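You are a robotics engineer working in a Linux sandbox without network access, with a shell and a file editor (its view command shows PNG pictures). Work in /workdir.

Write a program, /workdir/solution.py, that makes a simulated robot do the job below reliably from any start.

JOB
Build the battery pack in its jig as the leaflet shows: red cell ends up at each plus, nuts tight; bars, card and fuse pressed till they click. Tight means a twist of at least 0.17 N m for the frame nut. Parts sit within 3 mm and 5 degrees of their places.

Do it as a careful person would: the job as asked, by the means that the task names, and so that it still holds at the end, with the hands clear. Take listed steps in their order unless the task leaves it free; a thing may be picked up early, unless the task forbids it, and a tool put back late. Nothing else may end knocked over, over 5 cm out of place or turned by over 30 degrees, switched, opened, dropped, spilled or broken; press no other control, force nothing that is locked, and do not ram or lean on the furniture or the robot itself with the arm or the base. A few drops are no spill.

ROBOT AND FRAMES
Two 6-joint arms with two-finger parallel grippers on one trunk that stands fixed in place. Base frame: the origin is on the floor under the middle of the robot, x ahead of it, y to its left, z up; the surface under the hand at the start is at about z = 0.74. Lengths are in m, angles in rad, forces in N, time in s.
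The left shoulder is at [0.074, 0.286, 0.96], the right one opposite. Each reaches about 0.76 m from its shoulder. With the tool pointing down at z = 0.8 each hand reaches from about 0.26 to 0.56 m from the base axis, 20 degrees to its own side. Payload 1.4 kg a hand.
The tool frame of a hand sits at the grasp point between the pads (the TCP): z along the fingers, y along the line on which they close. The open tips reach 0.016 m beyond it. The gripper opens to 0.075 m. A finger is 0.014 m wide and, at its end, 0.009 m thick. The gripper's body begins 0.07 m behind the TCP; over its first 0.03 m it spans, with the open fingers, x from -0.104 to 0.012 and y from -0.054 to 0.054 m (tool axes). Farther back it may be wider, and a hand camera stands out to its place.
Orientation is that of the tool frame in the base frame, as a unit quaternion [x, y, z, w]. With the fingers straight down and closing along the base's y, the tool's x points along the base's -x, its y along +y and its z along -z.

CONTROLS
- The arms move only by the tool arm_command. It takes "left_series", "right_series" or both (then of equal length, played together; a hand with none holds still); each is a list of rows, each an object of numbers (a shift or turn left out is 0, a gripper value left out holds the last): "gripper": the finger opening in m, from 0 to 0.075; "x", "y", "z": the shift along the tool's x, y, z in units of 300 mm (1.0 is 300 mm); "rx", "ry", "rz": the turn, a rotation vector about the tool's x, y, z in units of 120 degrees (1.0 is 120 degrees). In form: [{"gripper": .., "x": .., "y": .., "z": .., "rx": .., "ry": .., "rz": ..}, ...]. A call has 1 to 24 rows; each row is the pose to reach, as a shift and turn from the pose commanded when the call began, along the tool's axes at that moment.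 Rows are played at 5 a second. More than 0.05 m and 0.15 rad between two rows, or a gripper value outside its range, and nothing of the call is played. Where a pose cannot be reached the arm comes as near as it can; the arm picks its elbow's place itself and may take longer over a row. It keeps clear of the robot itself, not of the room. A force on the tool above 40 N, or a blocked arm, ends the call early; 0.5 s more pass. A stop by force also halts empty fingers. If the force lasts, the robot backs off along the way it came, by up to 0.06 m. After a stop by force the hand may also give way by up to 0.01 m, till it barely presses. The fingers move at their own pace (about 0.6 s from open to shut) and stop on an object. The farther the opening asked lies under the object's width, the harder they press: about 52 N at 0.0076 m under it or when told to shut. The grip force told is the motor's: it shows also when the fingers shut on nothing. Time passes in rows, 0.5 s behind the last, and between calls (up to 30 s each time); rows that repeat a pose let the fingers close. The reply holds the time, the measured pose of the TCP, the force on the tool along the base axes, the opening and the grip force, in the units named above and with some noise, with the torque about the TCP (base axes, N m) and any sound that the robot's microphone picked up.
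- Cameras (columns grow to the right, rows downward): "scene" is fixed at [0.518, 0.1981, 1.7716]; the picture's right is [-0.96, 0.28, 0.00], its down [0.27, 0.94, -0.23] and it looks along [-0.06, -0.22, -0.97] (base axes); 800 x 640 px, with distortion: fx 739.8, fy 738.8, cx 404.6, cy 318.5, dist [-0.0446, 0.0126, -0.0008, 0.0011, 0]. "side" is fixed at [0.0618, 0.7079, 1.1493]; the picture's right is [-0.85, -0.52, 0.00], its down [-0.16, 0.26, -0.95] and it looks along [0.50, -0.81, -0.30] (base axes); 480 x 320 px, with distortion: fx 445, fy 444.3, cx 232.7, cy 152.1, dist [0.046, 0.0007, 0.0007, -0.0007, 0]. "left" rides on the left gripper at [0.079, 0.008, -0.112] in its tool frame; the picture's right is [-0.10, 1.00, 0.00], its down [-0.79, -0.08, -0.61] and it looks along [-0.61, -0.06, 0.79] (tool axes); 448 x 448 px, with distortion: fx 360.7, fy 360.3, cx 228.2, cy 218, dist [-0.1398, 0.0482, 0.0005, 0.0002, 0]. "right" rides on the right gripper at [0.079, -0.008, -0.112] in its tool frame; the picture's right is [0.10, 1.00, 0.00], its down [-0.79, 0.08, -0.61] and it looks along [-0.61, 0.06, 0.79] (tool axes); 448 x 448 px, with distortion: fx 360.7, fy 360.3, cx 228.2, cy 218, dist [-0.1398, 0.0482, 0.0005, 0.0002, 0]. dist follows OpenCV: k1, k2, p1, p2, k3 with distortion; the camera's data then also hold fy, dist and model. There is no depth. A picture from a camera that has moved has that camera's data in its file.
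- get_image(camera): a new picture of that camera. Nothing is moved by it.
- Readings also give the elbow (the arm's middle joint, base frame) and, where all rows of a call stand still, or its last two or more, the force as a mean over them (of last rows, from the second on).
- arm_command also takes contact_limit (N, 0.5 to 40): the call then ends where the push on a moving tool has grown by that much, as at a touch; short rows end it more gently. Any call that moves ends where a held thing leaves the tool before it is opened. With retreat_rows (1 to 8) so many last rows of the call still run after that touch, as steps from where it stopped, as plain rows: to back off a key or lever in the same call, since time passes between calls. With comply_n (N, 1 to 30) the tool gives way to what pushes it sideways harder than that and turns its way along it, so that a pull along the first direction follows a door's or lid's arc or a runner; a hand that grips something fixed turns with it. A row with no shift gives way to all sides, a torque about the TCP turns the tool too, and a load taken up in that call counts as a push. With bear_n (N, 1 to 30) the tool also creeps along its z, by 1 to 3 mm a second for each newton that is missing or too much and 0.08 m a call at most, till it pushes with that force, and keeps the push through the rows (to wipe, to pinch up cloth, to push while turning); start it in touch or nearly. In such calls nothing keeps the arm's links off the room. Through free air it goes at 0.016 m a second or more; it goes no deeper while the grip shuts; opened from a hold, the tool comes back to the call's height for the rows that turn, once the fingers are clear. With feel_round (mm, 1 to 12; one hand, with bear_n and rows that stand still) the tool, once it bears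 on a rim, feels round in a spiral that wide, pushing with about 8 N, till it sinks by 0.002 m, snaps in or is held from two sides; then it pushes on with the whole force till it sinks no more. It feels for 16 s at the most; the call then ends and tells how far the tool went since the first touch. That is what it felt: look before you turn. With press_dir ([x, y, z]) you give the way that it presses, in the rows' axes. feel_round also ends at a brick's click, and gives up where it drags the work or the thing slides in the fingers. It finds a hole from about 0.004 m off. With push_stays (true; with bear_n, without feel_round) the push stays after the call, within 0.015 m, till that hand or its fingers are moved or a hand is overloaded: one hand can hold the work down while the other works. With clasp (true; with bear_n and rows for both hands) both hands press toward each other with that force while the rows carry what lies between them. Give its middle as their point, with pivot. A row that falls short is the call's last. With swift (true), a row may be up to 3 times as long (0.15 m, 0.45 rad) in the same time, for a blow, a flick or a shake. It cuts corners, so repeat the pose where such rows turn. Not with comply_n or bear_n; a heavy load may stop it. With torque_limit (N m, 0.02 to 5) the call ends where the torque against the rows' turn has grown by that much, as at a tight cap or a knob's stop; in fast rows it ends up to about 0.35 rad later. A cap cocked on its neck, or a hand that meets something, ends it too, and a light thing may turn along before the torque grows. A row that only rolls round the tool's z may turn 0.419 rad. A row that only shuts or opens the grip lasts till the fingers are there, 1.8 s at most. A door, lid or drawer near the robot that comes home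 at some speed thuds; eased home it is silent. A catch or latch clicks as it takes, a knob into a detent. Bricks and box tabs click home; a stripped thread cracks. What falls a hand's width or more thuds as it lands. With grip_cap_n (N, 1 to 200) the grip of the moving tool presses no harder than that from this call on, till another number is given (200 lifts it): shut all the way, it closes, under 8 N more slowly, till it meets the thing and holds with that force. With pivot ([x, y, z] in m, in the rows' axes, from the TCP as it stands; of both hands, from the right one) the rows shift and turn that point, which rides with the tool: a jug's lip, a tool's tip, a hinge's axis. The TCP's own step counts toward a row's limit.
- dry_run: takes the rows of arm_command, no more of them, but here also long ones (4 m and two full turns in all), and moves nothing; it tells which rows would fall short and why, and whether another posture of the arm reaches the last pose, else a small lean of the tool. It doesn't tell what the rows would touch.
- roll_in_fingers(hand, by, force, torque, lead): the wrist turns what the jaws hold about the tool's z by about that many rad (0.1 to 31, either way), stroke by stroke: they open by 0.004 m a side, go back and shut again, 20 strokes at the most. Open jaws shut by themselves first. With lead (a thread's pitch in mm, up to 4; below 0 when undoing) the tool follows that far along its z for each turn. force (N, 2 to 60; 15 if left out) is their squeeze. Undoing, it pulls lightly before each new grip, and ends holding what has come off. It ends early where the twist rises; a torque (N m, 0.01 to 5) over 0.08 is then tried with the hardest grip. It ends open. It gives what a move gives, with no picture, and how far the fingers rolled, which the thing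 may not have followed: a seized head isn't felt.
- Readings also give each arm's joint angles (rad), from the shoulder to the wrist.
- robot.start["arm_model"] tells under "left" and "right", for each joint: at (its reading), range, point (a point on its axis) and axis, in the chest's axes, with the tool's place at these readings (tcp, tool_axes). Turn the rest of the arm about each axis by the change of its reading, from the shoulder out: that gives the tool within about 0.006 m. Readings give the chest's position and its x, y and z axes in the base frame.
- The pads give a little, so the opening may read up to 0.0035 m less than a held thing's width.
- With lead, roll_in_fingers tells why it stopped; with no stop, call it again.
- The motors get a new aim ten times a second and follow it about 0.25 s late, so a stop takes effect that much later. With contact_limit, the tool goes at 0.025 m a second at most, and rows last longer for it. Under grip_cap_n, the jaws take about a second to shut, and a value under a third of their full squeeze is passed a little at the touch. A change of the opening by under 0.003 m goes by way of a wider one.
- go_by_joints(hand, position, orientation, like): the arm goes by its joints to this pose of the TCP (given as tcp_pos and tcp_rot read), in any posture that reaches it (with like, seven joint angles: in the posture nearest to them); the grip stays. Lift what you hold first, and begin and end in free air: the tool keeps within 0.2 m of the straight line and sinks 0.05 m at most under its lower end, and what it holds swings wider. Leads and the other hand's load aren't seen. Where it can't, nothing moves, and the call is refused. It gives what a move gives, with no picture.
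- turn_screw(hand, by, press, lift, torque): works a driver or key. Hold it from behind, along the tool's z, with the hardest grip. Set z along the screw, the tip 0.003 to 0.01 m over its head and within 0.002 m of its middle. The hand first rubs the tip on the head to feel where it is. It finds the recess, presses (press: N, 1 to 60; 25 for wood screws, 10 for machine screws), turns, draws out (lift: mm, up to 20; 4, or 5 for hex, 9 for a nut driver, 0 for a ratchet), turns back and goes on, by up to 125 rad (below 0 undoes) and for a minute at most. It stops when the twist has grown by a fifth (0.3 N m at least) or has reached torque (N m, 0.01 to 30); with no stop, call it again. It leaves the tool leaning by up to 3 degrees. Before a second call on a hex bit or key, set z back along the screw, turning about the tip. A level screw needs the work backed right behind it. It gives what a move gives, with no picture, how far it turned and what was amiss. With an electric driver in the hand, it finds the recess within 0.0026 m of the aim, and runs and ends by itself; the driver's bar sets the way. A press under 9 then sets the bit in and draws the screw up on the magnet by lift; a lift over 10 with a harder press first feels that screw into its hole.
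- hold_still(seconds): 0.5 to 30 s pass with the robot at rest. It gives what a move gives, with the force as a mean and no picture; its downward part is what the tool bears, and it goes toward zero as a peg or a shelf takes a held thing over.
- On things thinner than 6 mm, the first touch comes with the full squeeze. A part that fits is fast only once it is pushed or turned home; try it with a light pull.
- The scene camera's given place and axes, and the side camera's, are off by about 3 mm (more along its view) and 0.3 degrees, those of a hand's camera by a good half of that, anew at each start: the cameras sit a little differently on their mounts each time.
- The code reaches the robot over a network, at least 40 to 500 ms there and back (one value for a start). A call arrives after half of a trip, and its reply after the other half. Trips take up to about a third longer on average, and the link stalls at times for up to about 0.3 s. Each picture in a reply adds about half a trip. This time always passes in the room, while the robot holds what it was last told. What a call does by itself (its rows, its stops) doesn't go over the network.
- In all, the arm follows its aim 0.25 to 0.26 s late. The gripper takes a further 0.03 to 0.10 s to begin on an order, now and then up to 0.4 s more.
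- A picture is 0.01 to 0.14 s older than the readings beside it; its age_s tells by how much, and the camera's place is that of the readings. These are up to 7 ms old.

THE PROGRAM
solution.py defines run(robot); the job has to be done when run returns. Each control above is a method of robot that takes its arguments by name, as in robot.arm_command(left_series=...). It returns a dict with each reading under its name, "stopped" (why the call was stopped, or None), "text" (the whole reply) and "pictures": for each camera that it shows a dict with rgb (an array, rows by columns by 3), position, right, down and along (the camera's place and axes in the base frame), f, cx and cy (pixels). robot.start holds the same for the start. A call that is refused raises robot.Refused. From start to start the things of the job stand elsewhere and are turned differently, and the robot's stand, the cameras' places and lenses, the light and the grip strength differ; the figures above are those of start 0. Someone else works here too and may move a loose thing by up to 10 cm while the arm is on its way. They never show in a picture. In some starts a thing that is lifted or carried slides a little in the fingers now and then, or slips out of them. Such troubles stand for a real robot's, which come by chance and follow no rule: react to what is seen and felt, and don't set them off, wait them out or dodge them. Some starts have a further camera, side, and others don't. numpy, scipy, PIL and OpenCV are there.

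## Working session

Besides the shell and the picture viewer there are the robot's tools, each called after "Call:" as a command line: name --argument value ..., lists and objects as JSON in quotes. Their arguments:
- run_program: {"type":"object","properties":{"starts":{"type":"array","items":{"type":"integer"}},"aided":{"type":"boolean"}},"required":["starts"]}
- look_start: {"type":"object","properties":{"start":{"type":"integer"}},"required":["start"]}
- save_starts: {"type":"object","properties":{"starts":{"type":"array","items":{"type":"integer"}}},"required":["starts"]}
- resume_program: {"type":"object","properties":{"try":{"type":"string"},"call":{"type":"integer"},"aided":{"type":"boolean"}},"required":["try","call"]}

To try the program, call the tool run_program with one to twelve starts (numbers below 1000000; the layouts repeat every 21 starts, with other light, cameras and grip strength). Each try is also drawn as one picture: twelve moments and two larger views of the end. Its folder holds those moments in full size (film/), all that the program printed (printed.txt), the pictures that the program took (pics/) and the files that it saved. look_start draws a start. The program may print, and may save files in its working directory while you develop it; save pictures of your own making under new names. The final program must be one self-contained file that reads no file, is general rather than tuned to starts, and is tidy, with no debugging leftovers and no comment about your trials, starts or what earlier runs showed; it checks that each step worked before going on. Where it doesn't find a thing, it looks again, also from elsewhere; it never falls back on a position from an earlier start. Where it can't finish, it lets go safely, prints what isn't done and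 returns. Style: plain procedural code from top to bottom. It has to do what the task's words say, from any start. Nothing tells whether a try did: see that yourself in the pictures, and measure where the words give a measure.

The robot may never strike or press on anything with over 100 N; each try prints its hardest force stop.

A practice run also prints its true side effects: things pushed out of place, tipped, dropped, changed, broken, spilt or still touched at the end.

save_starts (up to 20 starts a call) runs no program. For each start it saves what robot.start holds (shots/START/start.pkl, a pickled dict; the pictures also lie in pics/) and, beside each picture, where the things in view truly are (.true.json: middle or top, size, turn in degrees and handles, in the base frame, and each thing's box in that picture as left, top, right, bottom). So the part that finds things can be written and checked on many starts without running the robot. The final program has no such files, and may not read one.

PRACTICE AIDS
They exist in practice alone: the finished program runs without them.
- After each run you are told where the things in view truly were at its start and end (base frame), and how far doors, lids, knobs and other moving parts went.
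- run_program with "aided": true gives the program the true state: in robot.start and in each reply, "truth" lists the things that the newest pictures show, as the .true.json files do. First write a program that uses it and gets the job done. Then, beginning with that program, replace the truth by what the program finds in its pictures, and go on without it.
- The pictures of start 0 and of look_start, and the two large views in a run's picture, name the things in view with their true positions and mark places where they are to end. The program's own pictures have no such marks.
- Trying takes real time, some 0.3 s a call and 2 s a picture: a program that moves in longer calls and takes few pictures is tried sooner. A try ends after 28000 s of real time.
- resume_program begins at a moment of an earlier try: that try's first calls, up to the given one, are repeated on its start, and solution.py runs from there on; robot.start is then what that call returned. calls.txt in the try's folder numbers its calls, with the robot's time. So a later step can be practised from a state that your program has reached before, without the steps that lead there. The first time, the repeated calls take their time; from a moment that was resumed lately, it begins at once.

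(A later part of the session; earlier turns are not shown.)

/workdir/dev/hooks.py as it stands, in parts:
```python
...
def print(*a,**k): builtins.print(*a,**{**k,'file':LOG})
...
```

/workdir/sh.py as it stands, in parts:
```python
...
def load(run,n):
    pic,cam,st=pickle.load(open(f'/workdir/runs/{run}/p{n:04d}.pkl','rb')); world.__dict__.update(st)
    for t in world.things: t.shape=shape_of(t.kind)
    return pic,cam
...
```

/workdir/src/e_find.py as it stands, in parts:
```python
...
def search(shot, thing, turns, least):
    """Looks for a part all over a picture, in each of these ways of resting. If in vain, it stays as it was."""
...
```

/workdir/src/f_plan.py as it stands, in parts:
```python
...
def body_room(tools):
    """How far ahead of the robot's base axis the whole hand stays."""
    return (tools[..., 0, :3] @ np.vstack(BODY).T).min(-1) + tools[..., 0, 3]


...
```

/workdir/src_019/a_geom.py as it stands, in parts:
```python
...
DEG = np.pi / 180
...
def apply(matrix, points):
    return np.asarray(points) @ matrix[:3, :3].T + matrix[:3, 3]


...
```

```bash
cd /workdir; cat dev/hooks.py dev/run1.py dev/short.py dev/dry.py build.py p1.py ev.sh lg.sh ed.py sh.py lib.py; ls v | head -80; ls runs
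```

```text
import pickle,os,time,traceback
from PIL import Image
np.set_printoptions(linewidth=200,suppress=True,precision=2)
D=Record(n=0,t=0,t0=time.time(),pics=0)
import builtins
LOG=open('log.txt','a',buffering=1)
def print(*a,**k): builtins.print(*a,**{**k,'file':LOG})
def say(*a): print(*a); builtins.print(*a)
def fmt(v): return '['+' '.join(f'{x:.1f}' for x in v)+']'
def six(v): return fmt(np.asarray(v)*[1,1,1,57.3,57.3,57.3])
class Spy:
    def __init__(s,r): s.r=r; s.start=r.start; s.Refused=r.Refused
    def __getattr__(s,name):
        f=getattr(s.r,name)
        def g(**k):
            r=f(**k); D.n+=1
            if 'time' in r:
                D.t=r['time']; h=k.get('hand') or ('left' if 'left_series' in k else 'right'); rows=k.get(h+'_series',[])
                std=('time','left','right','chest')
                extra=[l for l in r['text'].split('\n') if not l.startswith(std) or 'hand' in l[:12]]
                last=[rows[-1].get(c,0)*300 for c in 'xyz'] if rows else []
                a=[x for x in world.arms if x.name==h][0]
                print(f"  {D.n} t{D.t:.0f} {name[:4]} {h[0]} n{len(rows)} d{fmt(a.read[:3,:3]@last) if rows else ''} got{fmt(read_pose(r,h)[:3,3]-a.read[:3,3])} F{fmt(r[h+'_wrist_force'])} gap{r[h+'_finger_gap']*1000:.1f}",{a:b for a,b in k.items() if 'series' not in a} or '',r['stopped'] or '',*extra)
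            elif name=='dry_run': print(' ',D.n,'dry',r['text'][:100])
            return r
        return g
def draw(shot,s=2):
    im=cv2.resize(np.uint8(shot.rgb),None,fx=s,fy=s,interpolation=cv2.INTER_CUBIC)
    pl=placed(known())
    if pl:
        sg=in_sight(shot,where(shot.camera),pl,pl)
        for p in pixels_of(shot,sg.edges[:,:3]): cv2.circle(im,tuple(np.round(((p+.5)*s-.5)*16).astype(int)),9,(255,0,255),-1,cv2.LINE_AA,4)
    return im
def state():
    return {k:v for k,v in world.__dict__.items() if k not in('robot','last')}
def slim():
    for t in world.things: t.__dict__.pop('grips',None); t.__dict__.pop('result',None)
def checkpoint(extra=None):
    slim(); pickle.dump((state(),D.n,extra),open(f'ck{D.n:04d}.pkl','wb')); print('CHECKPOINT',D.n,f'real {time.time()-D.t0:.0f}s')
_develop=develop
def develop(picture,camera):
    shapes=[t.__dict__.pop('shape') for t in world.things]; slim()
    pickle.dump((picture,camera,state()),open(f'p{D.n:04d}.pkl','wb'))
    for t,s in zip(world.things,shapes): t.shape=s
    return _develop(picture,camera)
_look=look
def look(arm):
    before=where(arm); loc=[t.local for t in world.things]
    shot=_look(arm); out=[]
    for t,l in zip(world.things,loc):
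        if t.found and t.seen is not None:
            d=offset(l,t.local); big=length(d[:3])>.4 or t is arm.held
            if big or not t.seen: out.append(f"{t.kind}{'' if t.seen else '!!'} {t.result.support:.2f}/{t.result.colour:.2f}"+(six(d) if big else '') if t.result else t.kind+'!!none')
    print(f'  {D.n} look {arm.name[0]} hand',six(offset(before,where(arm))),' '.join(out))
    return shot
_pick=pick
def pick(leg):
    pit=lambda M:round(np.arctan2(-M[2,0],-M[2,2])/DEG)
    print(f"PICK {leg.thing.kind} {leg.arm.name} at{fmt(where(leg.thing)[:3,3])} cost {leg.cost:.1f} legs {len(leg.legs)} pitch {pit(where(leg.thing)@leg.grip)}/{pit(pose_of(leg.spot)@leg.grip)} pad{fmt(apply(leg.grip,(0,0,PAD)))}")
    return _pick(leg)
def restore(robot,path):
    st,D.n,extra=pickle.load(open(path,'rb')); world.__dict__.update(st); world.robot=robot
    for t in world.things: t.shape=shape_of(t.kind)
    for s,n in zip(world.seats,leaflet_steps()): s.__dict__.update({k:v for k,v in n.__dict__.items() if k!='thing'})
    return extra
def rel(thing,spot):
    d=offset(pose_of(spot),where(thing)); R=where(spot.base)[:3,:3].T
    return fmt(R@(where(thing)[:3,3]-pose_of(spot)[:3,3]))+fmt(R@pose_of(spot)[:3,:3]@d[3:]*57.3)
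_in=is_in
def is_in(thing,spot,h):
    v=_in(thing,spot,h); print(f'      in? {v} {thing.kind} out {standing_out(thing,spot):.1f}',rel(thing,spot)); return v
def traced(name):
    f=globals()[name]
    def g(arm,*a,**o):
        t=arm.held if getattr(D,'held',None) is arm.held else None
        b=t and rel(t,D.spot); f(arm,*a,**o)
        if t: print('      '+name,t.kind,b.split(']')[0]+'] ->',rel(t,D.spot))
    globals()[name]=g
traced('lower'); traced('bear_down')
_lu=line_up
def line_up(arm,spot,aim): D.spot=spot; D.held=arm.held; print('    AIM',fmt(aim)); return _lu(arm,spot,aim)
_pd0=put_down
def put_down(arm,spot): D.spot=spot; D.held=arm.held; print('PUT',arm.held.kind,fmt(pose_of(spot)[:3,3])); return _pd0(arm,spot)
_pp=plan_press
def plan_press(thing):
    w=_pp(thing); M=where(thing)@w[1]; print('THUMB',thing.kind,w[0].name,'z',M[:3,2],'x',M[:3,0]); return w
_sd=slide_doubt
def slide_doubt(shot,thing):
    d=_sd(shot,thing)
    if d[0]>.5: print('      SLID',thing.kind,d[0])
    return d
_ch=clear_hands
def clear_hands(): print('CLEAR HANDS'); _ch()
_pd=plan_drag
def plan_drag(thing):
    w=_pd(thing); M=where(thing)@w[1]; print('DRAG',thing.kind,w[0].name,fmt(where(thing)[:3,3]),'shift',fmt(w[2]),'z',M[:3,2],'x',M[:3,0]); return w
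_lose=lose
def lose(thing): print('LOSE',thing.kind,fmt(where(thing)[:3,3])); _lose(thing)
_search=search
def search(shot,thing,turns,least):
    _search(shot,thing,turns,least)
    if D.n>8: print('   search',thing.kind,least,thing.seen,[(round(r[0],2),fmt((where(r[1])@r[2])[:3,3]),round(r[2][2,2],1)) for r in world.last[:2]])
def run(robot):
    robot=Spy(robot)
    set_up(robot); get_bearings()
    print([(t.kind,t.found) for t in world.things if not t.found])
    try:
        for seat in world.seats:
            checkpoint(); fill_seat(seat)
        checkpoint(); look_from_above()
    except Exception: traceback.print_exc(file=__import__('sys').stdout)
_hm=height_map
def height_map(things):
    extra=[]
    if world.seats[0].thing and any(t is world.seats[0].thing for t in things):
        for s in world.seats[9:15]:
            if not s.thing: extra.append(Record(kind='x',shape=shape_of(s.kind),parent=world.seats[0].thing,local=s.local,slot=slice(STATES-6,STATES)))
    return _hm(list(things)+extra)
def probe():
    holder=first('holder'); room=room_around(holder); best=[]
    for y in POSTS:
        for yaw in range(-180,180,15):
            P=pointing_down(apply(where(holder),(ROW,y,88)),yaw*DEG,-20*DEG)
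            tools=np.array([P@pose((-px,0,-pz)) for px,pz in ((-10,14),(-50,-30),(-95,-58))])
            for arm in world.arms:
                best.append(((crowding(tools,np.zeros(3),room)+strain(arm,tools)+strain(arm,raised(tools,40))).max(),y,P,arm))
    c,y,P,arm=min(best,key=lambda b:b[0]); print('PROBE',c,y,arm.name)
    if np.isinf(c): return
    for i,px in enumerate((1,-12,-22,-32,-42,-52,-62,-72,-82,-92)):
        pz=min(16,16+(px+10)/1.55)
        P=pose(apply(where(holder),(ROW,y,88))-P[:3,3])@P; T=P@pose((-px,0,-pz))
        if i==0: travel(arm,raised(T,30),0)
        servo(arm,raised(T,12),2); look(arm); servo(arm,raised(T,7),1)
        goal=reading_for(arm,raised(where(arm),-30)); r=play(arm,between(arm.read,goal,1.3),contact_limit=4)
        a=apply(np.linalg.inv(where(arm))@where(holder),(ROW,y,88)); loosen(holder,IN_PLAY); look(arm)
        say('PROBE',px,bool(r['stopped']),fmt(a),fmt(apply(np.linalg.inv(where(arm))@where(holder),(ROW,y,88))))
        lift(arm,22)
_bd2=bear_down
def bear_down(arm,force,*a,**o):
    if arm.held and arm.held.kind=='card' and D.thumb: return
    _bd2(arm,force,*a,**o)
def run(robot):
    robot=Spy(robot); k=int(os.getcwd().split('start')[-1]); D.thumb=k%2
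    try:
        set_up(robot); get_bearings()
        fill_seat(world.seats[0])
        if k in (42,47): probe()
        for seat in world.seats[-2:]:
            for _ in range(5):
                try:
                    if not seat.thing: advance(seat)
                except Trouble as e: print('TROUBLE',e); clear_hands()
            say('SEAT',seat.kind,bool(seat.thing))
        [park(a) for a in world.arms]; look_from_above()
    except Exception: traceback.print_exc(file=__import__('sys').stdout)
import pickle
def run(robot):
    s=robot.start
    world.__dict__.update(state=np.zeros(STATES),spread=np.zeros((STATES,STATES)),used=0,nodes=[],things=[],top=None,strangers=0)
    world.arms=[add_arm('left',1,s),add_arm('right',-1,s)]
    U=np.repeat([300,120*DEG],3)
    def rows(arm,G,n):
        js=np.linspace(joints_for(arm,arm.read),joints_for(arm,G),n+1)[1:]
        return [dict(zip(('x','y','z','rx','ry','rz'),map(float,offset(arm.read,chain(arm,j)[0])/U))) for j in js]
    for a in world.arms:
        r=robot.arm_command(**{a.name+'_series':rows(a,pointing_down((200,a.side*520,980),a.side*50*DEG),24)})
        a.read=read_pose(r,a.name)
    rng=np.random.default_rng(int(abs(s['right_tcp_pos'][0])*1e4)); out=[]
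    for a in world.arms:
        r=robot.arm_command(**{a.name+'_series':rows(a,pointing_down((400,a.side*200,900),0),24)}); a.read=read_pose(r,a.name)
        n=0
        while n<200:
            G=pointing_down((rng.uniform(220,380),a.side*rng.uniform(-150,420),rng.uniform(750,880)),rng.uniform(-150,150)*DEG,rng.uniform(-35,70)*DEG)
            j=joints_for(a,G)
            if np.minimum(j-a.limits[0],a.limits[1]-j).min()<0.05 or j[2]<0.3: continue
            n+=1
            t=robot.dry_run(**{a.name+'_series':rows(a,G,4)})['text']
            out.append((a.name,G,j,t))
            if 'every row' not in t: print(a.name,G[:3,3].round(),j.round(2),t[:300])
        r=robot.arm_command(**{a.name+'_series':rows(a,pointing_down((200,a.side*520,980),a.side*50*DEG),24)}); a.read=read_pose(r,a.name)
    pickle.dump((out,world.arms),open('dry.pkl','wb'))
import sys,glob,os
parts=['a_geom','col']+sorted(os.path.basename(p)[:-3] for p in glob.glob('/workdir/src/[b-y]_*.py'))
text=''.join(open(f'/workdir/src/{p}.py').read() for p in parts if os.path.exists(f'/workdir/src/{p}.py'))
for extra in sys.argv[1:]: text+='\n\n'+open(extra).read()
open('/workdir/solution.py','w').write(text.rstrip()+'\n')
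print(len(text.splitlines()),'lines')
from lib import *
class Rb:
    def dry_run(self,**k): return {'text':'every row'}
for k in map(int,sys.argv[1:]):
    world.__dict__.update(pickle.load(open(f'v/w{k}.pkl','rb'))); world.robot=Rb()
    done=[]; out=[]; t0=time.time()
    pit=lambda M:round(np.arctan2(-M[2,0],-M[2,2])/DEG)
    for s in leaflet_steps():
        c=[t for t in known(*done) if t.kind==s.kind]
        if not c: out.append(s.kind+' MISSING'); continue
        t=c[0]
        for n in range(4):
            p=choose_leg(c,s)
            if p: break
            try: arm,tool,shift=plan_drag(t)
            except Trouble as e: out.append(str(e)); break
            M=where(t)@tool; out.append(f'DRAG {s.kind} {where(t)[:2,3].round()} {arm.name} {shift[:2].round()} p{pit(M)} y{np.arctan2(-M[1,0],-M[0,0])/DEG:.0f}'); t.local=pose(shift)@t.local
        if p:
            t=p.thing
            if p.cost>4: out.append(f"{s.kind} {''.join('LR'[l[2]] for l in p.legs)} {p.cost:.0f} p{pit(where(t)@p.grip)}/{pit(pose_of(p.spot)@p.grip)}"+(f" roll{(where(t)@p.grip)[2,1]*57:.0f}" if abs((where(t)@p.grip)[2,1])>.08 else ''))
        done.append(t); settle(t,first(s.base),s.local,np.zeros(6))
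    print(k,where(first('jig'))[:2,3].round(),f'{time.time()-t0:.0f}s',' | '.join(out),flush=True)
#!/bin/bash
# key events
/workdir/lg.sh $1 $2 $3 | grep -v "^  [0-9]* \(look\|dry\)\|^   search\|CHECKP\|^PROBE" | awk '!/^  [0-9]+ t/ || /bear_n|heard|FORCE|roll|blocked|reach/' | sed "s/ n[0-9]* d\[[^]]*\]//; s/{'contact_limit': 5}//; s/^ *//" | cut -c1-${W:-150} | uniq
#!/bin/bash
# lg.sh run [from] [to]
f=/workdir/runs/$1/log.txt; [ -f $f ] || f=/workdir/runs/$1/printed.txt
sed -e "s/; the commanded pose is now the measured one//g; s/, 'press_dir': \[[^]]*\]//; s/stopped in row [0-9]* ([a-z]* hand): //g; s/stops so far: [0-9]*, the hardest at [0-9]* N//; s/np.float64//g; s/ (the readings are from after the stop)//g; s/it sank and bears again, or is held from two sides/SANK/g; s/the [a-z]* tool went since the first touch://; s/the force on the tool passed its limit at/FORCE/g; s/ arm_ / /; s/-0\.0/0/g; s/ 0\.0/ 0/g" $f | awk -v a=${2:-0} -v b=${3:-99999} '{ if ($1 ~ /^[0-9]+$/) n=$1+0; if (n>=a && n<=b) print }' | cut -c1-${W:-260}
def sub(f,a,b,n=1):
    f='/workdir/src/'+f+'.py' if '/' not in f else f
    s=open(f).read(); assert a in s,(f,a); open(f,'w').write(s.replace(a,b,n))
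def cut(f,a,b,new):
    f='/workdir/src/'+f+'.py' if '/' not in f else f
    s=open(f).read(); i=s.index(a); j=s.index(b,i+1) if b else len(s); open(f,'w').write(s[:i]+new+s[j:])
# usage: sh.py run n1 n2 ... : replays the looks and draws overlays (prefix r: raw)
from lib import *
def load(run,n):
    pic,cam,st=pickle.load(open(f'/workdir/runs/{run}/p{n:04d}.pkl','rb')); world.__dict__.update(st)
    for t in world.things: t.shape=shape_of(t.kind)
    return pic,cam
def relook(run,n):
    pic,cam=load(run,n)
    class Rb:
        def get_image(s,camera): return {'pictures':{camera:pic}}
    world.robot=Rb()
    return look(cam.parent) if cam.parent else develop(pic,cam)
if __name__=='__main__':
    ims=[]
    for a in sys.argv[2:]:
        shot=relook(sys.argv[1],int(a.lstrip('r'))); s=2 if shot.camera.parent else 1
        im=cv2.resize(np.uint8(shot.rgb),None,fx=s,fy=s,interpolation=cv2.INTER_CUBIC) if a[0]=='r' else draw(shot,s)
        if len(sys.argv)>6: im=cv2.resize(im,None,fx=.7,fy=.7,interpolation=cv2.INTER_AREA)
        cv2.putText(im,a,(5,25),0,.8,(255,255,0),2); ims.append(im)
    save(grid(ims,2 if len(ims)<5 else 3),'/workdir/v/a.png')
import pickle,time,sys,os,glob
def source(parts):
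    return ''.join(open(f'/workdir/src/{p}.py').read() for p in parts)
PARTS=['a_geom','col']+sorted(os.path.basename(p)[:-3] for p in glob.glob('/workdir/src/[b-y]_*.py'))
for p in PARTS: exec(compile(open(f'/workdir/src/{p}.py').read(),p+'.py','exec'))
from PIL import Image
np.set_printoptions(linewidth=200,suppress=True,precision=2)
def save(a,p): Image.fromarray(a).save(p)
def grid(ims,n):
    h=max(i.shape[0] for i in ims); w=max(i.shape[1] for i in ims)
    out=np.zeros((h*((len(ims)+n-1)//n),w*n,3),np.uint8)
    for k,i in enumerate(ims): out[(k//n)*h:(k//n)*h+i.shape[0],(k%n)*w:(k%n)*w+i.shape[1]]=i
    return out
def getviews(run):
    L,s=pickle.load(open(f'/workdir/runs/{run}/log.pkl','rb')); V=[]
    for l in L:
        if 'pic' in l[2]:
            c=dict(l[2]['pic']); c['name']=l[1]['camera']; c['state']=l[2]['state']; V.append(c)
    return V,s
def logged(c):
    for a in world.arms:
        note_pose(a,camera_pose(c)@np.linalg.inv(a.mount) if a.name==c['name'] else read_pose(c['state'],a.name)); a.gap=1000*c['state'][a.name+'_finger_gap']
    return develop(c,world.scene if c['name']=='scene' else [a for a in world.arms if a.name==c['name']][0].camera)
def draw(shot,s=2,extra=()):
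    im=cv2.resize(np.uint8(shot.rgb),None,fx=s,fy=s,interpolation=cv2.INTER_CUBIC)
    cs,_=cv2.findContours(cv2.resize(shot.mask,None,fx=s,fy=s),cv2.RETR_LIST,cv2.CHAIN_APPROX_NONE); cv2.drawContours(im,cs,-1,(0,255,255),1)
    pl=placed(known())+list(extra)
    if pl:
        sg=in_sight(shot,where(shot.camera),pl,pl)
        for p in pixels_of(shot,sg.edges[:,:3]): cv2.circle(im,tuple(np.round(((p+.5)*s-.5)*16).astype(int)),9,(255,0,255),-1,cv2.LINE_AA,4)
    return im
def logrun(k): return getviews(f'008_start{k}' if k<12 else f'009_start{k}')
a.png
b.png
ba.pkl
ba2.pkl
bb1.pkl
bbA.pkl
bbB.pkl
bbC.pkl
bbD.pkl
cs1.pkl
cs2.pkl
cs3.pkl
det0.png
det1.png
det10.png
det11.png
det12.png
det13.png
det14.png
det15.png
det16.png
det17.png
det18.png
det19.png
det2.png
det3.png
det4.png
det5.png
det6.png
det7.png
det8.png
det9.png
dry.pkl
leaf.png
mask_left.npy
mask_right.npy
o1.png
o1.txt
o2.png
o2.txt
orth.pkl
sc0.png
sc1.png
sc2.png
sc3.png
sc4.png
t2a.txt
t2b.txt
w0.pkl
w1.pkl
w10.pkl
w11.pkl
w12.pkl
w13.pkl
w14.pkl
w15.pkl
w16.pkl
w17.pkl
w18.pkl
w19.pkl
w2.pkl
w3.pkl
w4.pkl
w5.pkl
w6.pkl
w7.pkl
w8.pkl
w9.pkl
001_start0
003_start0
004_start2
005_start2
006_start2
007_start0
007_start2
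007_start3
008_start0
008_start1
008_start10
008_start11
008_start2
008_start3
008_start4
008_start5
008_start6
008_start7
008_start8
008_start9
009_start12
009_start13
009_start14
009_start15
009_start16
009_start17
009_start18
009_start19
010_start0
010_start1
010_start2
011_start2
012_start2
012_start3
012_start4
013_start2
013_start3
013_start4
014_start10
014_start2
014_start9
015_start2
015_start9
016_start21
016_start22
016_start23
016_start24
016_start30
016_start38
017_start22
018_start21
018_start23
018_start26
018_start28
019_start21
019_start23
019_start26
019_start44
020_start42
020_start44
020_start45
020_start47
020_start49
020_start52
021_start50
021_start56
```

View /workdir/start0/pics/000_scene.png

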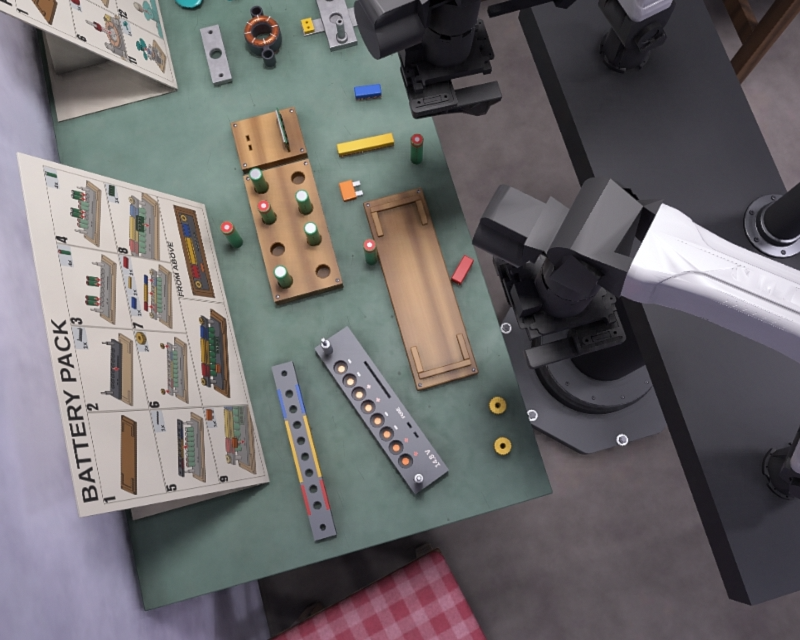

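```bash
cd /workdir; cat > d3.py <<'E'
from lib import *
import json,collections
c=json.load(open('start0/pics/000_scene.json')); print(c)
out=[]
for k in range(3):
    o,arms=pickle.load(open(f'runs/010_start{k}/dry.pkl','rb')); out+=[(k,*x) for x in o]
print(len(out)); print(collections.Counter([''.join(ch for ch in x[4][:200] if not ch.isdigit()) for x in out]).most_common(12))
# slab edge
R=np.array([c['right'],c['down'],c['along']]).T; p=np.array(c['position'])*1000
for z in (960,940,900):
  for px in ((520,12),(728,598),(745,603),(535,10)):
    d=R@np.array([(px[0]-c['cx'])/c['f'],(px[1]-c['cy'])/c['f'],1]); print(z,px,p+d*(z-p[2])/d[2])
E
OMP_NUM_THREADS=1 python d3.py; cat dev/probe.py; cat runs/021_start50/printed.txt | head -60
```

```text
{'position': [0.518, 0.1981, 1.7716], 'right': [-0.9615, 0.275, 0.0], 'down': [0.2674, 0.9351, -0.2324], 'along': [-0.0639, -0.2235, -0.9726], 'f': 739.8, 'cx': 404.6, 'cy': 318.5, 'fy': 738.8, 'dist': [-0.0446, 0.0126, -0.0008, 0.0011, 0], 'model': 'radial', 'age_s': 0.02}
1200
[('every row is in reach', 1096), ("right hand would fall short: row  (row : the arm would meet the robot's body; short by . m and . rad; no clear posture reaches the last pose from here; it does with the tool turned by [-.", 32), ("left hand would fall short: row  (row : the arm would meet the robot's body; short by . m and . rad; no clear posture reaches the last pose from here; it does with the tool turned by [-.", 15), ("left hand would fall short: row  (row : the arm would meet the robot's body; short by . m and . rad; no clear posture reaches the last pose from here; it does with the tool turned by [.,", 12), ("left hand would fall short: row  (row : the arm would meet the robot's body; short by . m and . rad; no clear posture reaches the last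 pose from here; it does with the tool turned by [-.,", 7), ("left hand would fall short: row  (row : the arm would meet the robot's body; short by . m and . rad; no clear posture reaches the last pose from here; it does with the tool turned by [., ", 6), ("right hand would fall short: row  (row : the arm would meet the robot's body; short by . m and . rad; no clear posture reaches the last pose from here; it does with the tool turned by [.", 6), ("left hand would fall short: row ,  (row : the arm would meet the robot's body; short by . m and . rad; no clear posture reaches the last pose from here)", 4), ("right hand would fall short: row ,  (row : the arm would meet the robot's body; short by . m and . rad; no clear posture reaches the last pose from here)", 4), ("right hand would fall short: row  (row : the arm would meet the robot's body; short by . m and . rad; no clear posture reaches the last pose from here; it does with the tool turned by [-.,", 3), ("right hand would fall short: row  (row : the arm would meet the robot's body; short by . m and . rad; no clear posture reaches the last pose from here)", 3), ("left hand would fall short: row  (row : the arm would meet the robot's body; short by . m and . rad; another posture of the arm reaches the last pose)", 2)]
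960 (520, 12) [ 217.31 -327.97  960.  ]
960 (728, 598) [224.72 389.44 960.  ]
960 (745, 603) [209.65 398.82 960.  ]
960 (535, 10) [ 198.36 -325.52  960.  ]
940 (520, 12) [ 209.9  -340.93  940.  ]
940 (728, 598) [217.49 394.16 940.  ]
940 (745, 603) [202.05 403.77 940.  ]
940 (535, 10) [ 190.48 -338.42  940.  ]
900 (520, 12) [ 195.08 -366.86  900.  ]
900 (728, 598) [203.04 403.59 900.  ]
900 (745, 603) [186.85 413.66 900.  ]
900 (535, 10) [ 174.73 -364.23  900.  ]
def probe(pts):
    holder=first('holder'); room=room_around(holder); best=[]
    for y in POSTS:
        for yaw in range(-180,180,15):
            P=pointing_down(apply(where(holder),(ROW,y,88)),yaw*DEG,0)
            tools=np.array([P@pose((0,-py,-pz)) for py,pz in ((0,14),(20,-20),(30,-50))])
            for arm in world.arms:
                best.append(((crowding(tools,np.zeros(3),room)+strain(arm,tools)+strain(arm,raised(tools,40))).max(),y,P,arm))
    c,y,P,arm=min(best,key=lambda b:b[0]); print('PROBE',c,y,arm.name)
    for i,(px,py,pz) in enumerate(pts):
        P=pose(apply(where(holder),(ROW,y,88))-P[:3,3])@P; T=P@pose((-px,-py,-pz))
        if i==0: travel(arm,raised(T,30),0)
        servo(arm,raised(T,12),2); look(arm); servo(arm,raised(T,6),.6)
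        goal=reading_for(arm,raised(where(arm),-30)); r=play(arm,between(arm.read,goal,1.3),contact_limit=4)
        a=apply(np.linalg.inv(where(arm))@where(holder),(ROW,y,88)); loosen(holder,IN_PLAY); look(arm)
        say('PROBE',px,py,bool(r['stopped']),fmt(a),fmt(apply(np.linalg.inv(where(arm))@where(holder),(ROW,y,88))))
        lift(arm,28)
def run(robot):
    robot=Spy(robot); k=int(os.getcwd().split('start')[-1])
    try:
        set_up(robot); get_bearings()
        fill_seat(world.seats[0])
        H=where(first('holder')); say('holder',fmt(H[:3,3]),np.arctan2(H[1,0],H[0,0])/DEG)
        arm=world.arms[1]; park(world.arms[0])
        for dx in (0,20,40):
          for pitch in (45,50,55,60,65,70):
            T=H@pointing_down((-25+dx,50,6.7+22+4),0,pitch*DEG)@pose((0,0,-PAD)); out=[]
            for a in world.arms:
                joints = np.linspace(joints_for(a, a.read), joints_to_reach(a, T), 5)[1:]
                t=robot.dry_run(**{a.name+'_series':rows_for(a.read,[chain(a,j)[0] for j in joints])})['text']
                out.append('ok' if '4 (' not in t else t[t.find('4 ('):][:90])
            say('DRY',dx,pitch,round(body_room(T)),out)
        if k==50: probe([(0,5,16),(0,7,16),(0,9,16),(0,11,16),(0,13,5),(0,16,-12),(0,18,-12),(0,20,-12),(0,23,-32),(0,26,-32),(0,29,-46)])
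        if k==56: probe([(0,6,16),(0,8,16),(0,10,16),(0,12,16),(0,14,5),(0,17,-12),(0,21,-12),(0,24,-32),(0,27,-32),(8,0,16),(10,0,16),(12,0,5)])
    except Exception: traceback.print_exc(file=__import__('sys').stdout)
holder [318.8 -122.1 749.2] -0.19943196087116322
DRY 0 45 128 ["4 (row 4: the arm would meet the robot's body; short by 0.058 m and 0.087 rad; no clear po", "4 (row 4: the arm would meet the robot's body; short by 0.062 m and 0.157 rad; no clear po"]
DRY 0 50 127 ["4 (row 4: the arm would meet the robot's body; short by 0.061 m and 0.122 rad; no clear po", "4 (row 4: the arm would meet the robot's body; short by 0.065 m and 0.192 rad; no clear po"]
DRY 0 55 124 ["4 (row 4: the arm would meet the robot's body; short by 0.061 m and 0.122 rad; no clear po", "4 (row 4: the arm would meet the robot's body; short by 0.063 m and 0.192 rad; no clear po"]
DRY 0 60 114 ["4 (row 4: the arm would meet the robot's body; short by 0.061 m and 0.14 rad; no clear pos", "4 (row 4: the arm would meet the robot's body; short by 0.061 m and 0.175 rad; no clear po"]
DRY 0 65 104 ["4 (row 4: the arm would meet the robot's body; short by 0.062 m and 0.14 rad; no clear pos", "4 (row 4: the arm would meet the robot's body; short by 0.034 m and 0.105 rad; no clear po"]
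DRY 0 70 96 ["4 (row 4: the arm would meet the robot's body; short by 0.029 m and 0.07 rad; no clear pos", "4 (row 4: the arm would meet the robot's body; short by 0.023 m and 0.07 rad; no clear pos"]
DRY 20 45 148 ["4 (row 4: the arm would meet the robot's body; short by 0.027 m and 0.052 rad; no clear po", "4 (row 4: the arm would meet the robot's body; short by 0.029 m and 0.07 rad; no clear pos"]
DRY 20 50 147 ["4 (row 4: the arm would meet the robot's body; short by 0.03 m and 0.052 rad; no clear pos", "4 (row 4: the arm would meet the robot's body; short by 0.032 m and 0.087 rad; no clear po"]
DRY 20 55 144 ["4 (row 4: the arm would meet the robot's body; short by 0.031 m and 0.052 rad; no clear po", "4 (row 4: the arm would meet the robot's body; short by 0.03 m and 0.087 rad; no clear pos"]
DRY 20 60 134 ["4 (row 4: the arm would meet the robot's body; short by 0.032 m and 0.07 rad; no clear pos", "4 (row 4: the arm would meet the robot's body; short by 0.03 m and 0.087 rad; no clear pos"]
DRY 20 65 124 ['ok', 'ok']
DRY 20 70 116 ['ok', "4 (row 4: the arm would meet the robot's body; short by 0.018 m and 0.052 rad; no clear po"]
DRY 40 45 168 ['ok', 'ok']
DRY 40 50 167 ['ok', 'ok']
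DRY 40 55 164 ['ok', 'ok']
DRY 40 60 154 ['ok', 'ok']
DRY 40 65 144 ['ok', 'ok']
DRY 40 70 136 ['ok', "4 (row 4: the arm would meet the robot's body; short by 0.007 m and 0.017 rad; no clear po"]
PROBE 0 5 True [-1.0 5.5 17.4] [-0.4 5.0 17.2]
PROBE 0 7 True [0.5 7.4 17.0] [0.6 7.1 17.1]
PROBE 0 9 True [-0.7 7.9 17.1] [0.2 7.1 17.1]
PROBE 0 11 False [0.5 12.0 -8.5] [0.5 11.7 -8.9]
PROBE 0 13 True [-0.4 13.2 -11.0] [0.3 12.4 -10.8]
PROBE 0 16 True [-0.5 16.1 -10.6] [0.1 15.4 -10.7]
PROBE 0 18 True [0.2 18.4 -13.4] [-0.1 17.9 -13.4]
PROBE 0 20 True [-0.3 22.1 -33.5] [0.0 21.4 -33.4]
PROBE 0 23 True [-0.1 22.2 -33.4] [-0.2 21.8 -33.3]
PROBE 0 26 True [0.6 26.0 -35.0] [-0.1 25.7 -35.0]
PROBE 0 29 True [0.3 29.9 -62.8] [-0.1 29.4 -62.8]
```

View /workdir/start0/pics/000_side.png

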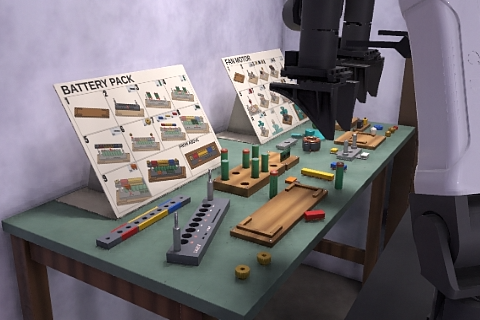

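```bash
cd /workdir; cat > d3.py <<'E'
from lib import *
import json,collections,re
out=[]
for k in range(3):
    o,arms=pickle.load(open(f'runs/010_start{k}/dry.pkl','rb')); out+=[(k,*x) for x in o]
rows=[]
for k,n,G,j,t in out:
    bad='row 4:' in t or ', 4 (' in t or ' 4 (' in t
    m=re.search(r'short by ([\d.]+) m',t)
    pitch=np.arctan2(-G[2,0],-G[2,2])/DEG; yaw=np.arctan2(-G[1,1]*0+G[1,1]*0-G[0,1],G[1,1])/DEG
    cam=apply(G,(79,0,-112)); mot=apply(G,(-43,0,-200))
    rows.append((bad,body_room(G),pitch,yaw,*G[:3,3],*cam,*mot,float(m.group(1))*1000 if m else 0, n=='left'))
rows=np.array(rows)
np.set_printoptions(precision=0)
for r in rows[np.argsort(rows[:,1])]:
    if r[1]<150 and r[1]>95 or r[0] and r[1]>=150: print(r)
E
OMP_NUM_THREADS=1 python d3.py | head -150
```

```text
[  1.  95.  64.  47. 242. 277. 794. 149. 178. 773. 133. 160. 921.  31.   1.]
[   0.   96.   34.  -24.  244.  -82.  856.  128.  -30.  906.  176.  -52. 1047.    0.    1.]
[   0.   96.   23.   -3.  239.  203.  818.  123.  210.  891.  201.  205. 1019.    0.    1.]
[  1.  96.  47.  39. 234. 184. 808. 128.  99. 828. 143. 111. 977.  37.   1.]
[   0.   97.   47.   28.  248.  235.  860.  127.  172.  878.  143.  180. 1027.    0.    1.]
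[   1.   97.   14.  -10.  228. -343.  873.  126. -325.  963.  223. -342. 1078.   20.    0.]
[  1.  98.  54.  -2. 260. -13. 820. 123.  -7. 822. 123.  -7. 972.  13.   0.]
[  1.  99.  44.  28. 249. 138. 784. 130.  74. 810. 154.  87. 958.  74.   0.]
[   1.   99.   26.    9.  247. -214.  782.  128. -233.  847.  198. -222.  980.   37.    0.]
[  1. 100.  26.  -3. 247. 335. 788. 127. 341. 853. 197. 337. 986.  25.   1.]
[   1.  100.  -33. -130.  237.  177.  822.  241.  182.  959.  145.   66.  967.   22.    1.]
[   1.  100.  -31.  140.  252. -116.  851.  260. -122.  987.  145.  -26. 1000.   23.    0.]
[   1.  100.   39.   24.  253.  -57.  765.  132. -110.  801.  167.  -95.  947.   55.    0.]
[  1. 101.  21. -19. 239. 261. 773. 132. 298. 850. 210. 271. 976.  32.   1.]
[   0.  101.   26.  -24.  243. -103.  873.  133.  -54.  939.  198.  -83. 1072.    0.    0.]
[  1. 101.  52.  20. 259.  72. 779. 130.  25. 786. 136.  27. 936.  21.   1.]
[   0.  101.   31.   39.  233.  -54.  859.  135. -132.  915.  181.  -95. 1053.    0.    0.]
[   1.  102.   32.   30.  243.  350.  857.  134.  287.  911.  185.  316. 1050.   34.    1.]
[  1. 103.  37.  33. 246.  48. 785. 136. -22. 828. 174.   2. 971.  64.   0.]
[   1.  104.  -16. -128.  223.  197.  839.  251.  232.  969.  164.  120. 1019.   22.    1.]
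[   0.  104.   10.  -24.  225.  347.  817.  136.  387.  913.  231.  344. 1021.    0.    1.]
[  1. 105.  41. -22. 259. -47. 805. 135.   3. 837. 166.  -9. 983.  40.   0.]
[   0.  105.   14.  -13.  235. -376.  873.  135. -352.  964.  230. -374. 1078.    0.    0.]
[   1.  106.   53.   35.  254.  -75.  787.  142. -153.  791.  144. -152.  942.   48.    0.]
[   0.  106.   11.   31.  223.  -55.  860.  139. -106.  955.  227.  -53. 1065.    0.    1.]
[   1.  106.   70.  -31.  285. -119.  787.  172.  -51.  751.  137.  -30.  896.   19.    1.]
[  0. 106.  11. -22. 230. -67. 772. 138. -30. 867. 233. -68. 977.   0.   0.]
[   1.  106.  -12. -136.  231. -351.  817.  270. -314.  943.  170. -409. 1004.   30.    0.]
[   1.  107.   66.  -61.  225. -358.  871.  159. -241.  844.  144. -214.  991.   32.    0.]
[   0.  107.   -9.  131.  225.   65.  866.  264.   20.  989.  175.  121. 1056.    0.    0.]
[  1. 108.  23.  34. 237. 362. 790. 141. 297. 862. 206. 341. 991.  14.   1.]
[   0.  108.    6.   27.  220.  -63.  829.  139. -104.  932.  239.  -53. 1033.    0.    0.]
[   0.  110.   24.   35.  240.  -96.  835.  143. -164.  905.  205. -120. 1035.    0.    0.]
[  1. 111. -27. 146. 263.  26. 807. 279.  15. 943. 156.  97. 967.  34.   0.]
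[   0.  111.   10.   -7.  235. -120.  801.  139. -108.  898.  243. -121. 1005.    0.    0.]
[   1.  111.   34.   50.  227.   15.  819.  144.  -83.  869.  178.  -42. 1010.   12.    0.]
[   0.  112.   52.   13.  272.  -62.  880.  139.  -92.  888.  146.  -90. 1038.    0.    0.]
[   1.  112.   -8.  140.  235. -111.  830.  283. -151.  952.  181.  -66. 1022.   19.    0.]
[  1. 112.  69.  25. 297. 127. 799. 177.  70. 764. 141.  53. 909.  19.   1.]
[   0.  112.   36.  -38.  247. -243.  879.  145. -162.  922.  182. -191. 1065.    0.    0.]
[  1. 113.  31. -42. 238. -25. 776. 146.  59. 832. 190.  18. 970.  54.   1.]
[   0.  114.    6.   24.  228. -149.  865.  145. -187.  968.  247. -140. 1069.    0.    0.]
[   1.  115.   33.  -29.  260.   37.  811.  148.   98.  862.  196.   72. 1002.   19.    0.]
[   0.  116.   12.  -19.  241. -233.  786.  146. -200.  879.  242. -233.  990.    0.    0.]
[   0.  116.   26.  -26.  257.  -39.  876.  149.   13.  942.  212.  -18. 1074.    0.    0.]
[  1. 116.  68. -18. 303. 110. 840. 177. 152. 809. 143. 163. 955.  12.   1.]
[   0.  117.   33.   36.  252.  380.  818.  150.  304.  869.  195.  337. 1009.    0.    1.]
[   0.  118.  -25. -126.  240.  328.  872.  255.  349. 1007.  168.  229. 1036.    0.    1.]
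[   0.  118.   15.   11.  251.   46.  812.  147.   26.  900.  241.   44. 1016.    0.    1.]
[  1. 118.  60.  23. 290. 132. 820. 165.  79. 807. 150.  72. 956.  23.   1.]
[   0.  118.   21.   50.  225.  -16.  814.  151. -103.  889.  203.  -41. 1015.    0.    0.]
[  1. 119.  40. -44. 247. 345. 774. 151. 437. 808. 177. 412. 954.  23.   1.]
[   1.  120.   39.   55.  227.  -88.  815.  152. -196.  853.  174. -164.  998.   27.    0.]
[   1.  120.   44.  -19.  277. -231.  779.  150. -187.  805.  176. -196.  953.   43.    0.]
[   1.  120.   39.   11.  278. -413.  751.  149. -437.  789.  189. -430.  934.   39.    0.]
[  1. 121.  24.  52. 226. 101. 785. 153.   8. 854. 200.  67. 985.  29.   0.]
[   0.  121.   18.    4.  258. -236.  806.  148. -243.  888.  237. -237. 1009.    0.    0.]
[   0.  121.   11.  -30.  239.  128.  842.  154.  178.  936.  242.  127. 1047.    0.    1.]
[   1.  121.   60.  -36.  280. -234.  860.  170. -153.  848.  158. -144.  997.   19.    0.]
[   1.  122.   -5.  139.  241.   48.  823.  292.    3.  942.  194.   89. 1018.   27.    0.]
[  0. 122.  10.  43. 226. 234. 788. 155. 167. 884. 230. 238. 993.   0.   1.]
[  1. 122.  37.  -6. 279. 294. 791. 150. 308. 834. 195. 303. 977.  37.   1.]
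[  1. 123.  36.  11. 280. -25. 752. 152. -51. 795. 198. -42. 938.  48.   1.]
[   1.  124.   10.  -23.  244. -330.  766.  155. -292.  863.  252. -333.  970.    6.    0.]
[   0.  125.   -3.   13.  224. -121.  846.  152. -137.  962.  275. -109. 1044.    0.    1.]
[  1. 125.  42. -38. 264. 312. 799. 158. 393. 829. 183. 374. 976.  29.   1.]
[  0. 125.  58. -43. 272. 355. 848. 172. 448. 840. 164. 455. 990.   0.   1.]
[   0.  126.   12.   -8.  254. -123.  871.  154. -110.  964.  254. -123. 1075.    0.    1.]
[   0.  127.    1.  -10.  233. -257.  856.  154. -243.  967.  273. -264. 1057.    0.    0.]
[   0.  127.    5.  -15.  242.  140.  856.  156.  163.  960.  266.  134. 1059.    0.    0.]
[   0.  127.   20.    1.  266. -310.  825.  154. -312.  904.  239. -310. 1028.    0.    0.]
[   1.  128.  -35. -136.  280.  -31.  831.  281.  -31.  968.  172. -134.  971.    7.    1.]
[   1.  128.  -31.  131.  265. -252.  765.  273. -260.  902.  174. -148.  916.   10.    0.]
[   1.  129.   25.   26.  268. -340.  778.  161. -393.  845.  226. -361.  977.   23.    0.]
[   0.  129.  -28.  117.  239. -386.  876.  248. -402. 1012.  180. -270. 1033.    0.    0.]
[  1. 129. -16. 128. 249. 299. 757. 277. 264. 887. 189. 376. 937.  22.   1.]
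[   0.  129.   16.  141.  225. -189.  869.  307. -257.  955.  235. -198. 1074.    0.    0.]
[   0.  129.    2.   30.  232. -370.  796.  160. -411.  906.  264. -352.  997.    0.    0.]
[   0.  129.   32.    9.  283.  150.  873.  158.  130.  926.  214.  139. 1065.    0.    1.]
[  0. 129.  68. -33. 304.  43. 836. 191. 115. 806. 162. 135. 952.   0.   1.]
[   0.  130.   19.  -52.  230.   46.  811.  162.  134.  891.  215.   65. 1014.    0.    1.]
[  1. 131.  42. -41. 264. 120. 778. 163. 207. 808. 187. 187. 955.  24.   1.]
[   0.  131.   19.   44.  245.  123.  834.  164.   45.  913.  226.  105. 1037.    0.    1.]
[  0. 132.  68. -25. 314.  -4. 875. 194.  53. 843. 161.  68. 989.   0.   0.]
[   0.  133.   28.   16.  281. -408.  784.  163. -443.  845.  226. -424.  980.    0.    0.]
[   1.  133.   13. -134.  230.  142.  789.  301.  216.  880.  233.  145.  994.   23.    1.]
[   0.  133.   21.  -12.  274.   66.  866.  163.   90.  943.  244.   72. 1068.    0.    0.]
[   0.  133.    9.   30.  249.  -23.  879.  166.  -70.  977.  258.  -18. 1083.    0.    0.]
[   1.  134.   27.  -27.  275. -406.  795.  167. -351.  860.  228. -382.  993.   13.    0.]
[  1. 135.   8. -44. 235.  62. 765. 167. 127. 865. 245.  52. 969.   5.   1.]
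[  1. 135.  44.  37. 274. 312. 787. 167. 230. 812. 188. 246. 960.  40.   1.]
[   0.  135.   -4.  -17.  232.  370.  855.  163.  391.  971.  285.  354. 1051.    0.    1.]
[  0. 136.  69.  14. 326. 100. 796. 196.  69. 764. 160.  60. 909.   0.   1.]
[  1. 136.  -5. 117. 235. 355. 788. 267. 294. 907. 207. 409. 984.  23.   1.]
[  1. 136.  48.  56. 245.  54. 782. 168. -59. 800. 178. -44. 949.  15.   0.]
[   1.  136.   16. -130.  228. -399.  758.  297. -316.  844.  238. -387.  962.   29.    0.]
[   0.  136.   -7.   14.  225. -140.  766.  163. -155.  887.  291. -123.  959.    0.    0.]
[   0.  137.   -1.  -13.  240. -124.  861.  165. -107.  975.  285. -135. 1061.    0.    0.]
[   0.  137.    5.  117.  228.  324.  857.  268.  245.  962.  217.  348. 1060.    0.    1.]
[   0.  137.   22.   -1.  279.  356.  814.  164.  358.  889.  244.  357. 1016.    0.    1.]
[  0. 138.  52. -59. 246. 288. 785. 175. 406. 792. 178. 401. 942.   0.   1.]
[   0.  138.   21.  146.  227.   98.  818.  322.   35.  895.  253.   80. 1020.    0.    0.]
[   0.  138.   33.  -26.  285.  219.  877.  170.  274.  927.  219.  251. 1068.    0.    1.]
[   1.  138.  -15.  107.  227. -316.  777.  241. -361.  906.  199. -227.  960.   18.    0.]
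[   0.  138.   46.   44.  269.  251.  849.  170.  157.  870.  186.  172. 1019.    0.    1.]
[   0.  139.   28.  -47.  255.    6.  820.  172.   96.  882.  216.   48. 1017.    0.    1.]
[   0.  139.   13.   48.  240. -411.  804.  171. -486.  896.  239. -412. 1009.    0.    0.]
[  1. 139.  47.  40. 275.  83. 769. 171.  -4. 787. 185.   8. 936.  13.   0.]
[   0.  139.   60.   -2.  314. -117.  759.  177. -112.  746.  161. -111.  895.    0.    0.]
[  0. 140.  57. -12. 309. -52. 784. 175. -22. 780. 168. -21. 930.   0.   1.]
[   0.  140.   -9.  -26.  222. -222.  768.  168. -196.  892.  289. -255.  958.    0.    0.]
[   0.  140.   12.  -20.  266. -134.  856.  171. -100.  949.  266. -134. 1060.    0.    0.]
[  1. 141. -15. 137. 269. 321. 782. 304. 289. 910. 200. 384. 964.  17.   1.]
[  0. 141.  59.  -9. 315. 147. 775. 180. 170. 765. 168. 172. 915.   0.   1.]
[   0.  142.  -13. -126.  257. -265.  872.  287. -223. 1000.  206. -336. 1057.    0.    0.]
[   1.  142.   49.   69.  225. -139.  831.  177. -266.  846.  182. -252.  995.    6.    0.]
[   0.  142.   25.    7.  289.    9.  801.  171.   -6.  868.  243.    3. 1000.    0.    0.]
[  0. 143.   3.  18. 252.  93. 774. 172.  67. 881. 284. 103. 975.   0.   1.]
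[   0.  143.   21.  -27.  276.   38.  846.  175.   90.  923.  249.   52. 1048.    0.    1.]
[   0.  143.  -31.  134.  287. -127.  835.  293. -133.  971.  188.  -26.  983.    0.    0.]
[   1.  143.   46.   34.  287. -153.  810.  175. -229.  831.  193. -217.  980.    9.    0.]
[   0.  143.   -8.  -11.  231.  124.  852.  169.  136.  973.  299.  110. 1044.    0.    1.]
[   0.  143.   32.   55.  247.  -13.  802.  175. -117.  855.  208.  -70.  994.    0.    0.]
[   0.  143.  -31.  146.  303. -198.  813.  311. -204.  950.  188. -119.  963.    0.    0.]
[   0.  144.   13.  -44.  250.  366.  819.  177.  437.  911.  248.  368. 1024.    0.    1.]
[   0.  144.    4.   56.  225. -373.  800.  175. -445.  906.  240. -350. 1003.    0.    0.]
[   0.  144.   20.  -35.  270. -276.  858.  178. -212.  936.  247. -260. 1060.    0.    0.]
[   0.  145.    3.   32.  248.   51.  798.  176.    7.  906.  277.   69. 1000.    0.    0.]
[   0.  145.    6.  -49.  236.  314.  849.  177.  382.  953.  251.  297. 1052.    0.    1.]
[   1.  145.   40.  -36.  284. -109.  754.  178.  -30.  789.  207.  -52.  935.   17.    0.]
[   0.  146.   -2.   11.  246.   17.  805.  172.    3.  920.  295.   26. 1003.    0.    0.]
[  1. 146.  54.  20. 308.   5. 822. 179. -42. 823. 179. -42. 974.   7.   0.]
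[  1. 146.  52.  19. 303.  16. 774. 174. -29. 781. 181. -27. 931.  24.   1.]
[  0. 146.  45. -39. 283. -76. 819. 178.   9. 843. 197.  -7. 991.   0.   1.]
[   0.  146.   13.  -17.  274. -165.  783.  176. -135.  874.  271. -164.  988.    0.    0.]
[   0.  146.   59.   59.  263. -322.  787.  192. -438.  777.  185. -449.  927.    0.    0.]
[  1. 146.  55.  -4. 310.  50. 792. 174.  60. 791. 171.  60. 941.  15.   0.]
[  0. 146.  65.  30. 320. 117. 867. 203.  49. 842. 178.  35. 989.   0.   1.]
[  0. 146.  18.  63. 226. 164. 787. 177.  66. 869. 217. 146. 990.   0.   1.]
[   1.  146.  -10. -121.  254.  167.  791.  284.  217.  915.  214.  101.  981.   11.    1.]
[   1.  147.   19.  -66.  221.  -94.  803.  176.    7.  884.  211.  -73. 1006.   13.    1.]
[  0. 147.  26. -63. 231. -20. 799. 177.  86. 866. 210.  22. 998.   0.   1.]
[   0.  147.    3.  -29.  253. -147.  759.  178. -105.  866.  280. -162.  961.    0.    1.]
[   0.  147.   17.  118.  231.    8.  840.  282.  -88.  924.  239.   -7. 1043.    0.    0.]
[   0.  147.   22.  125.  230.   57.  823.  296.  -38.  896.  251.   27. 1024.    0.    0.]
[   1.  147.   49.  -25.  301.   -2.  850.  177.   56.  863.  189.   51. 1013.   12.    0.]
[   0.  147.    8.   19.  267. -346.  842.  178. -376.  941.  280. -341. 1046.    0.    0.]
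[   0.  148.   54.   26.  307.  -76.  752.  184. -137.  753.  184. -137.  904.    0.    0.]
[   0.  149.   17.  -24.  280.  -98.  866.  181.  -54.  950.  264.  -90. 1070.    0.    1.]
[   0.  149.   -5.  -19.  241. -142.  817.  177. -120.  936.  300. -162. 1012.    0.    0.]
```

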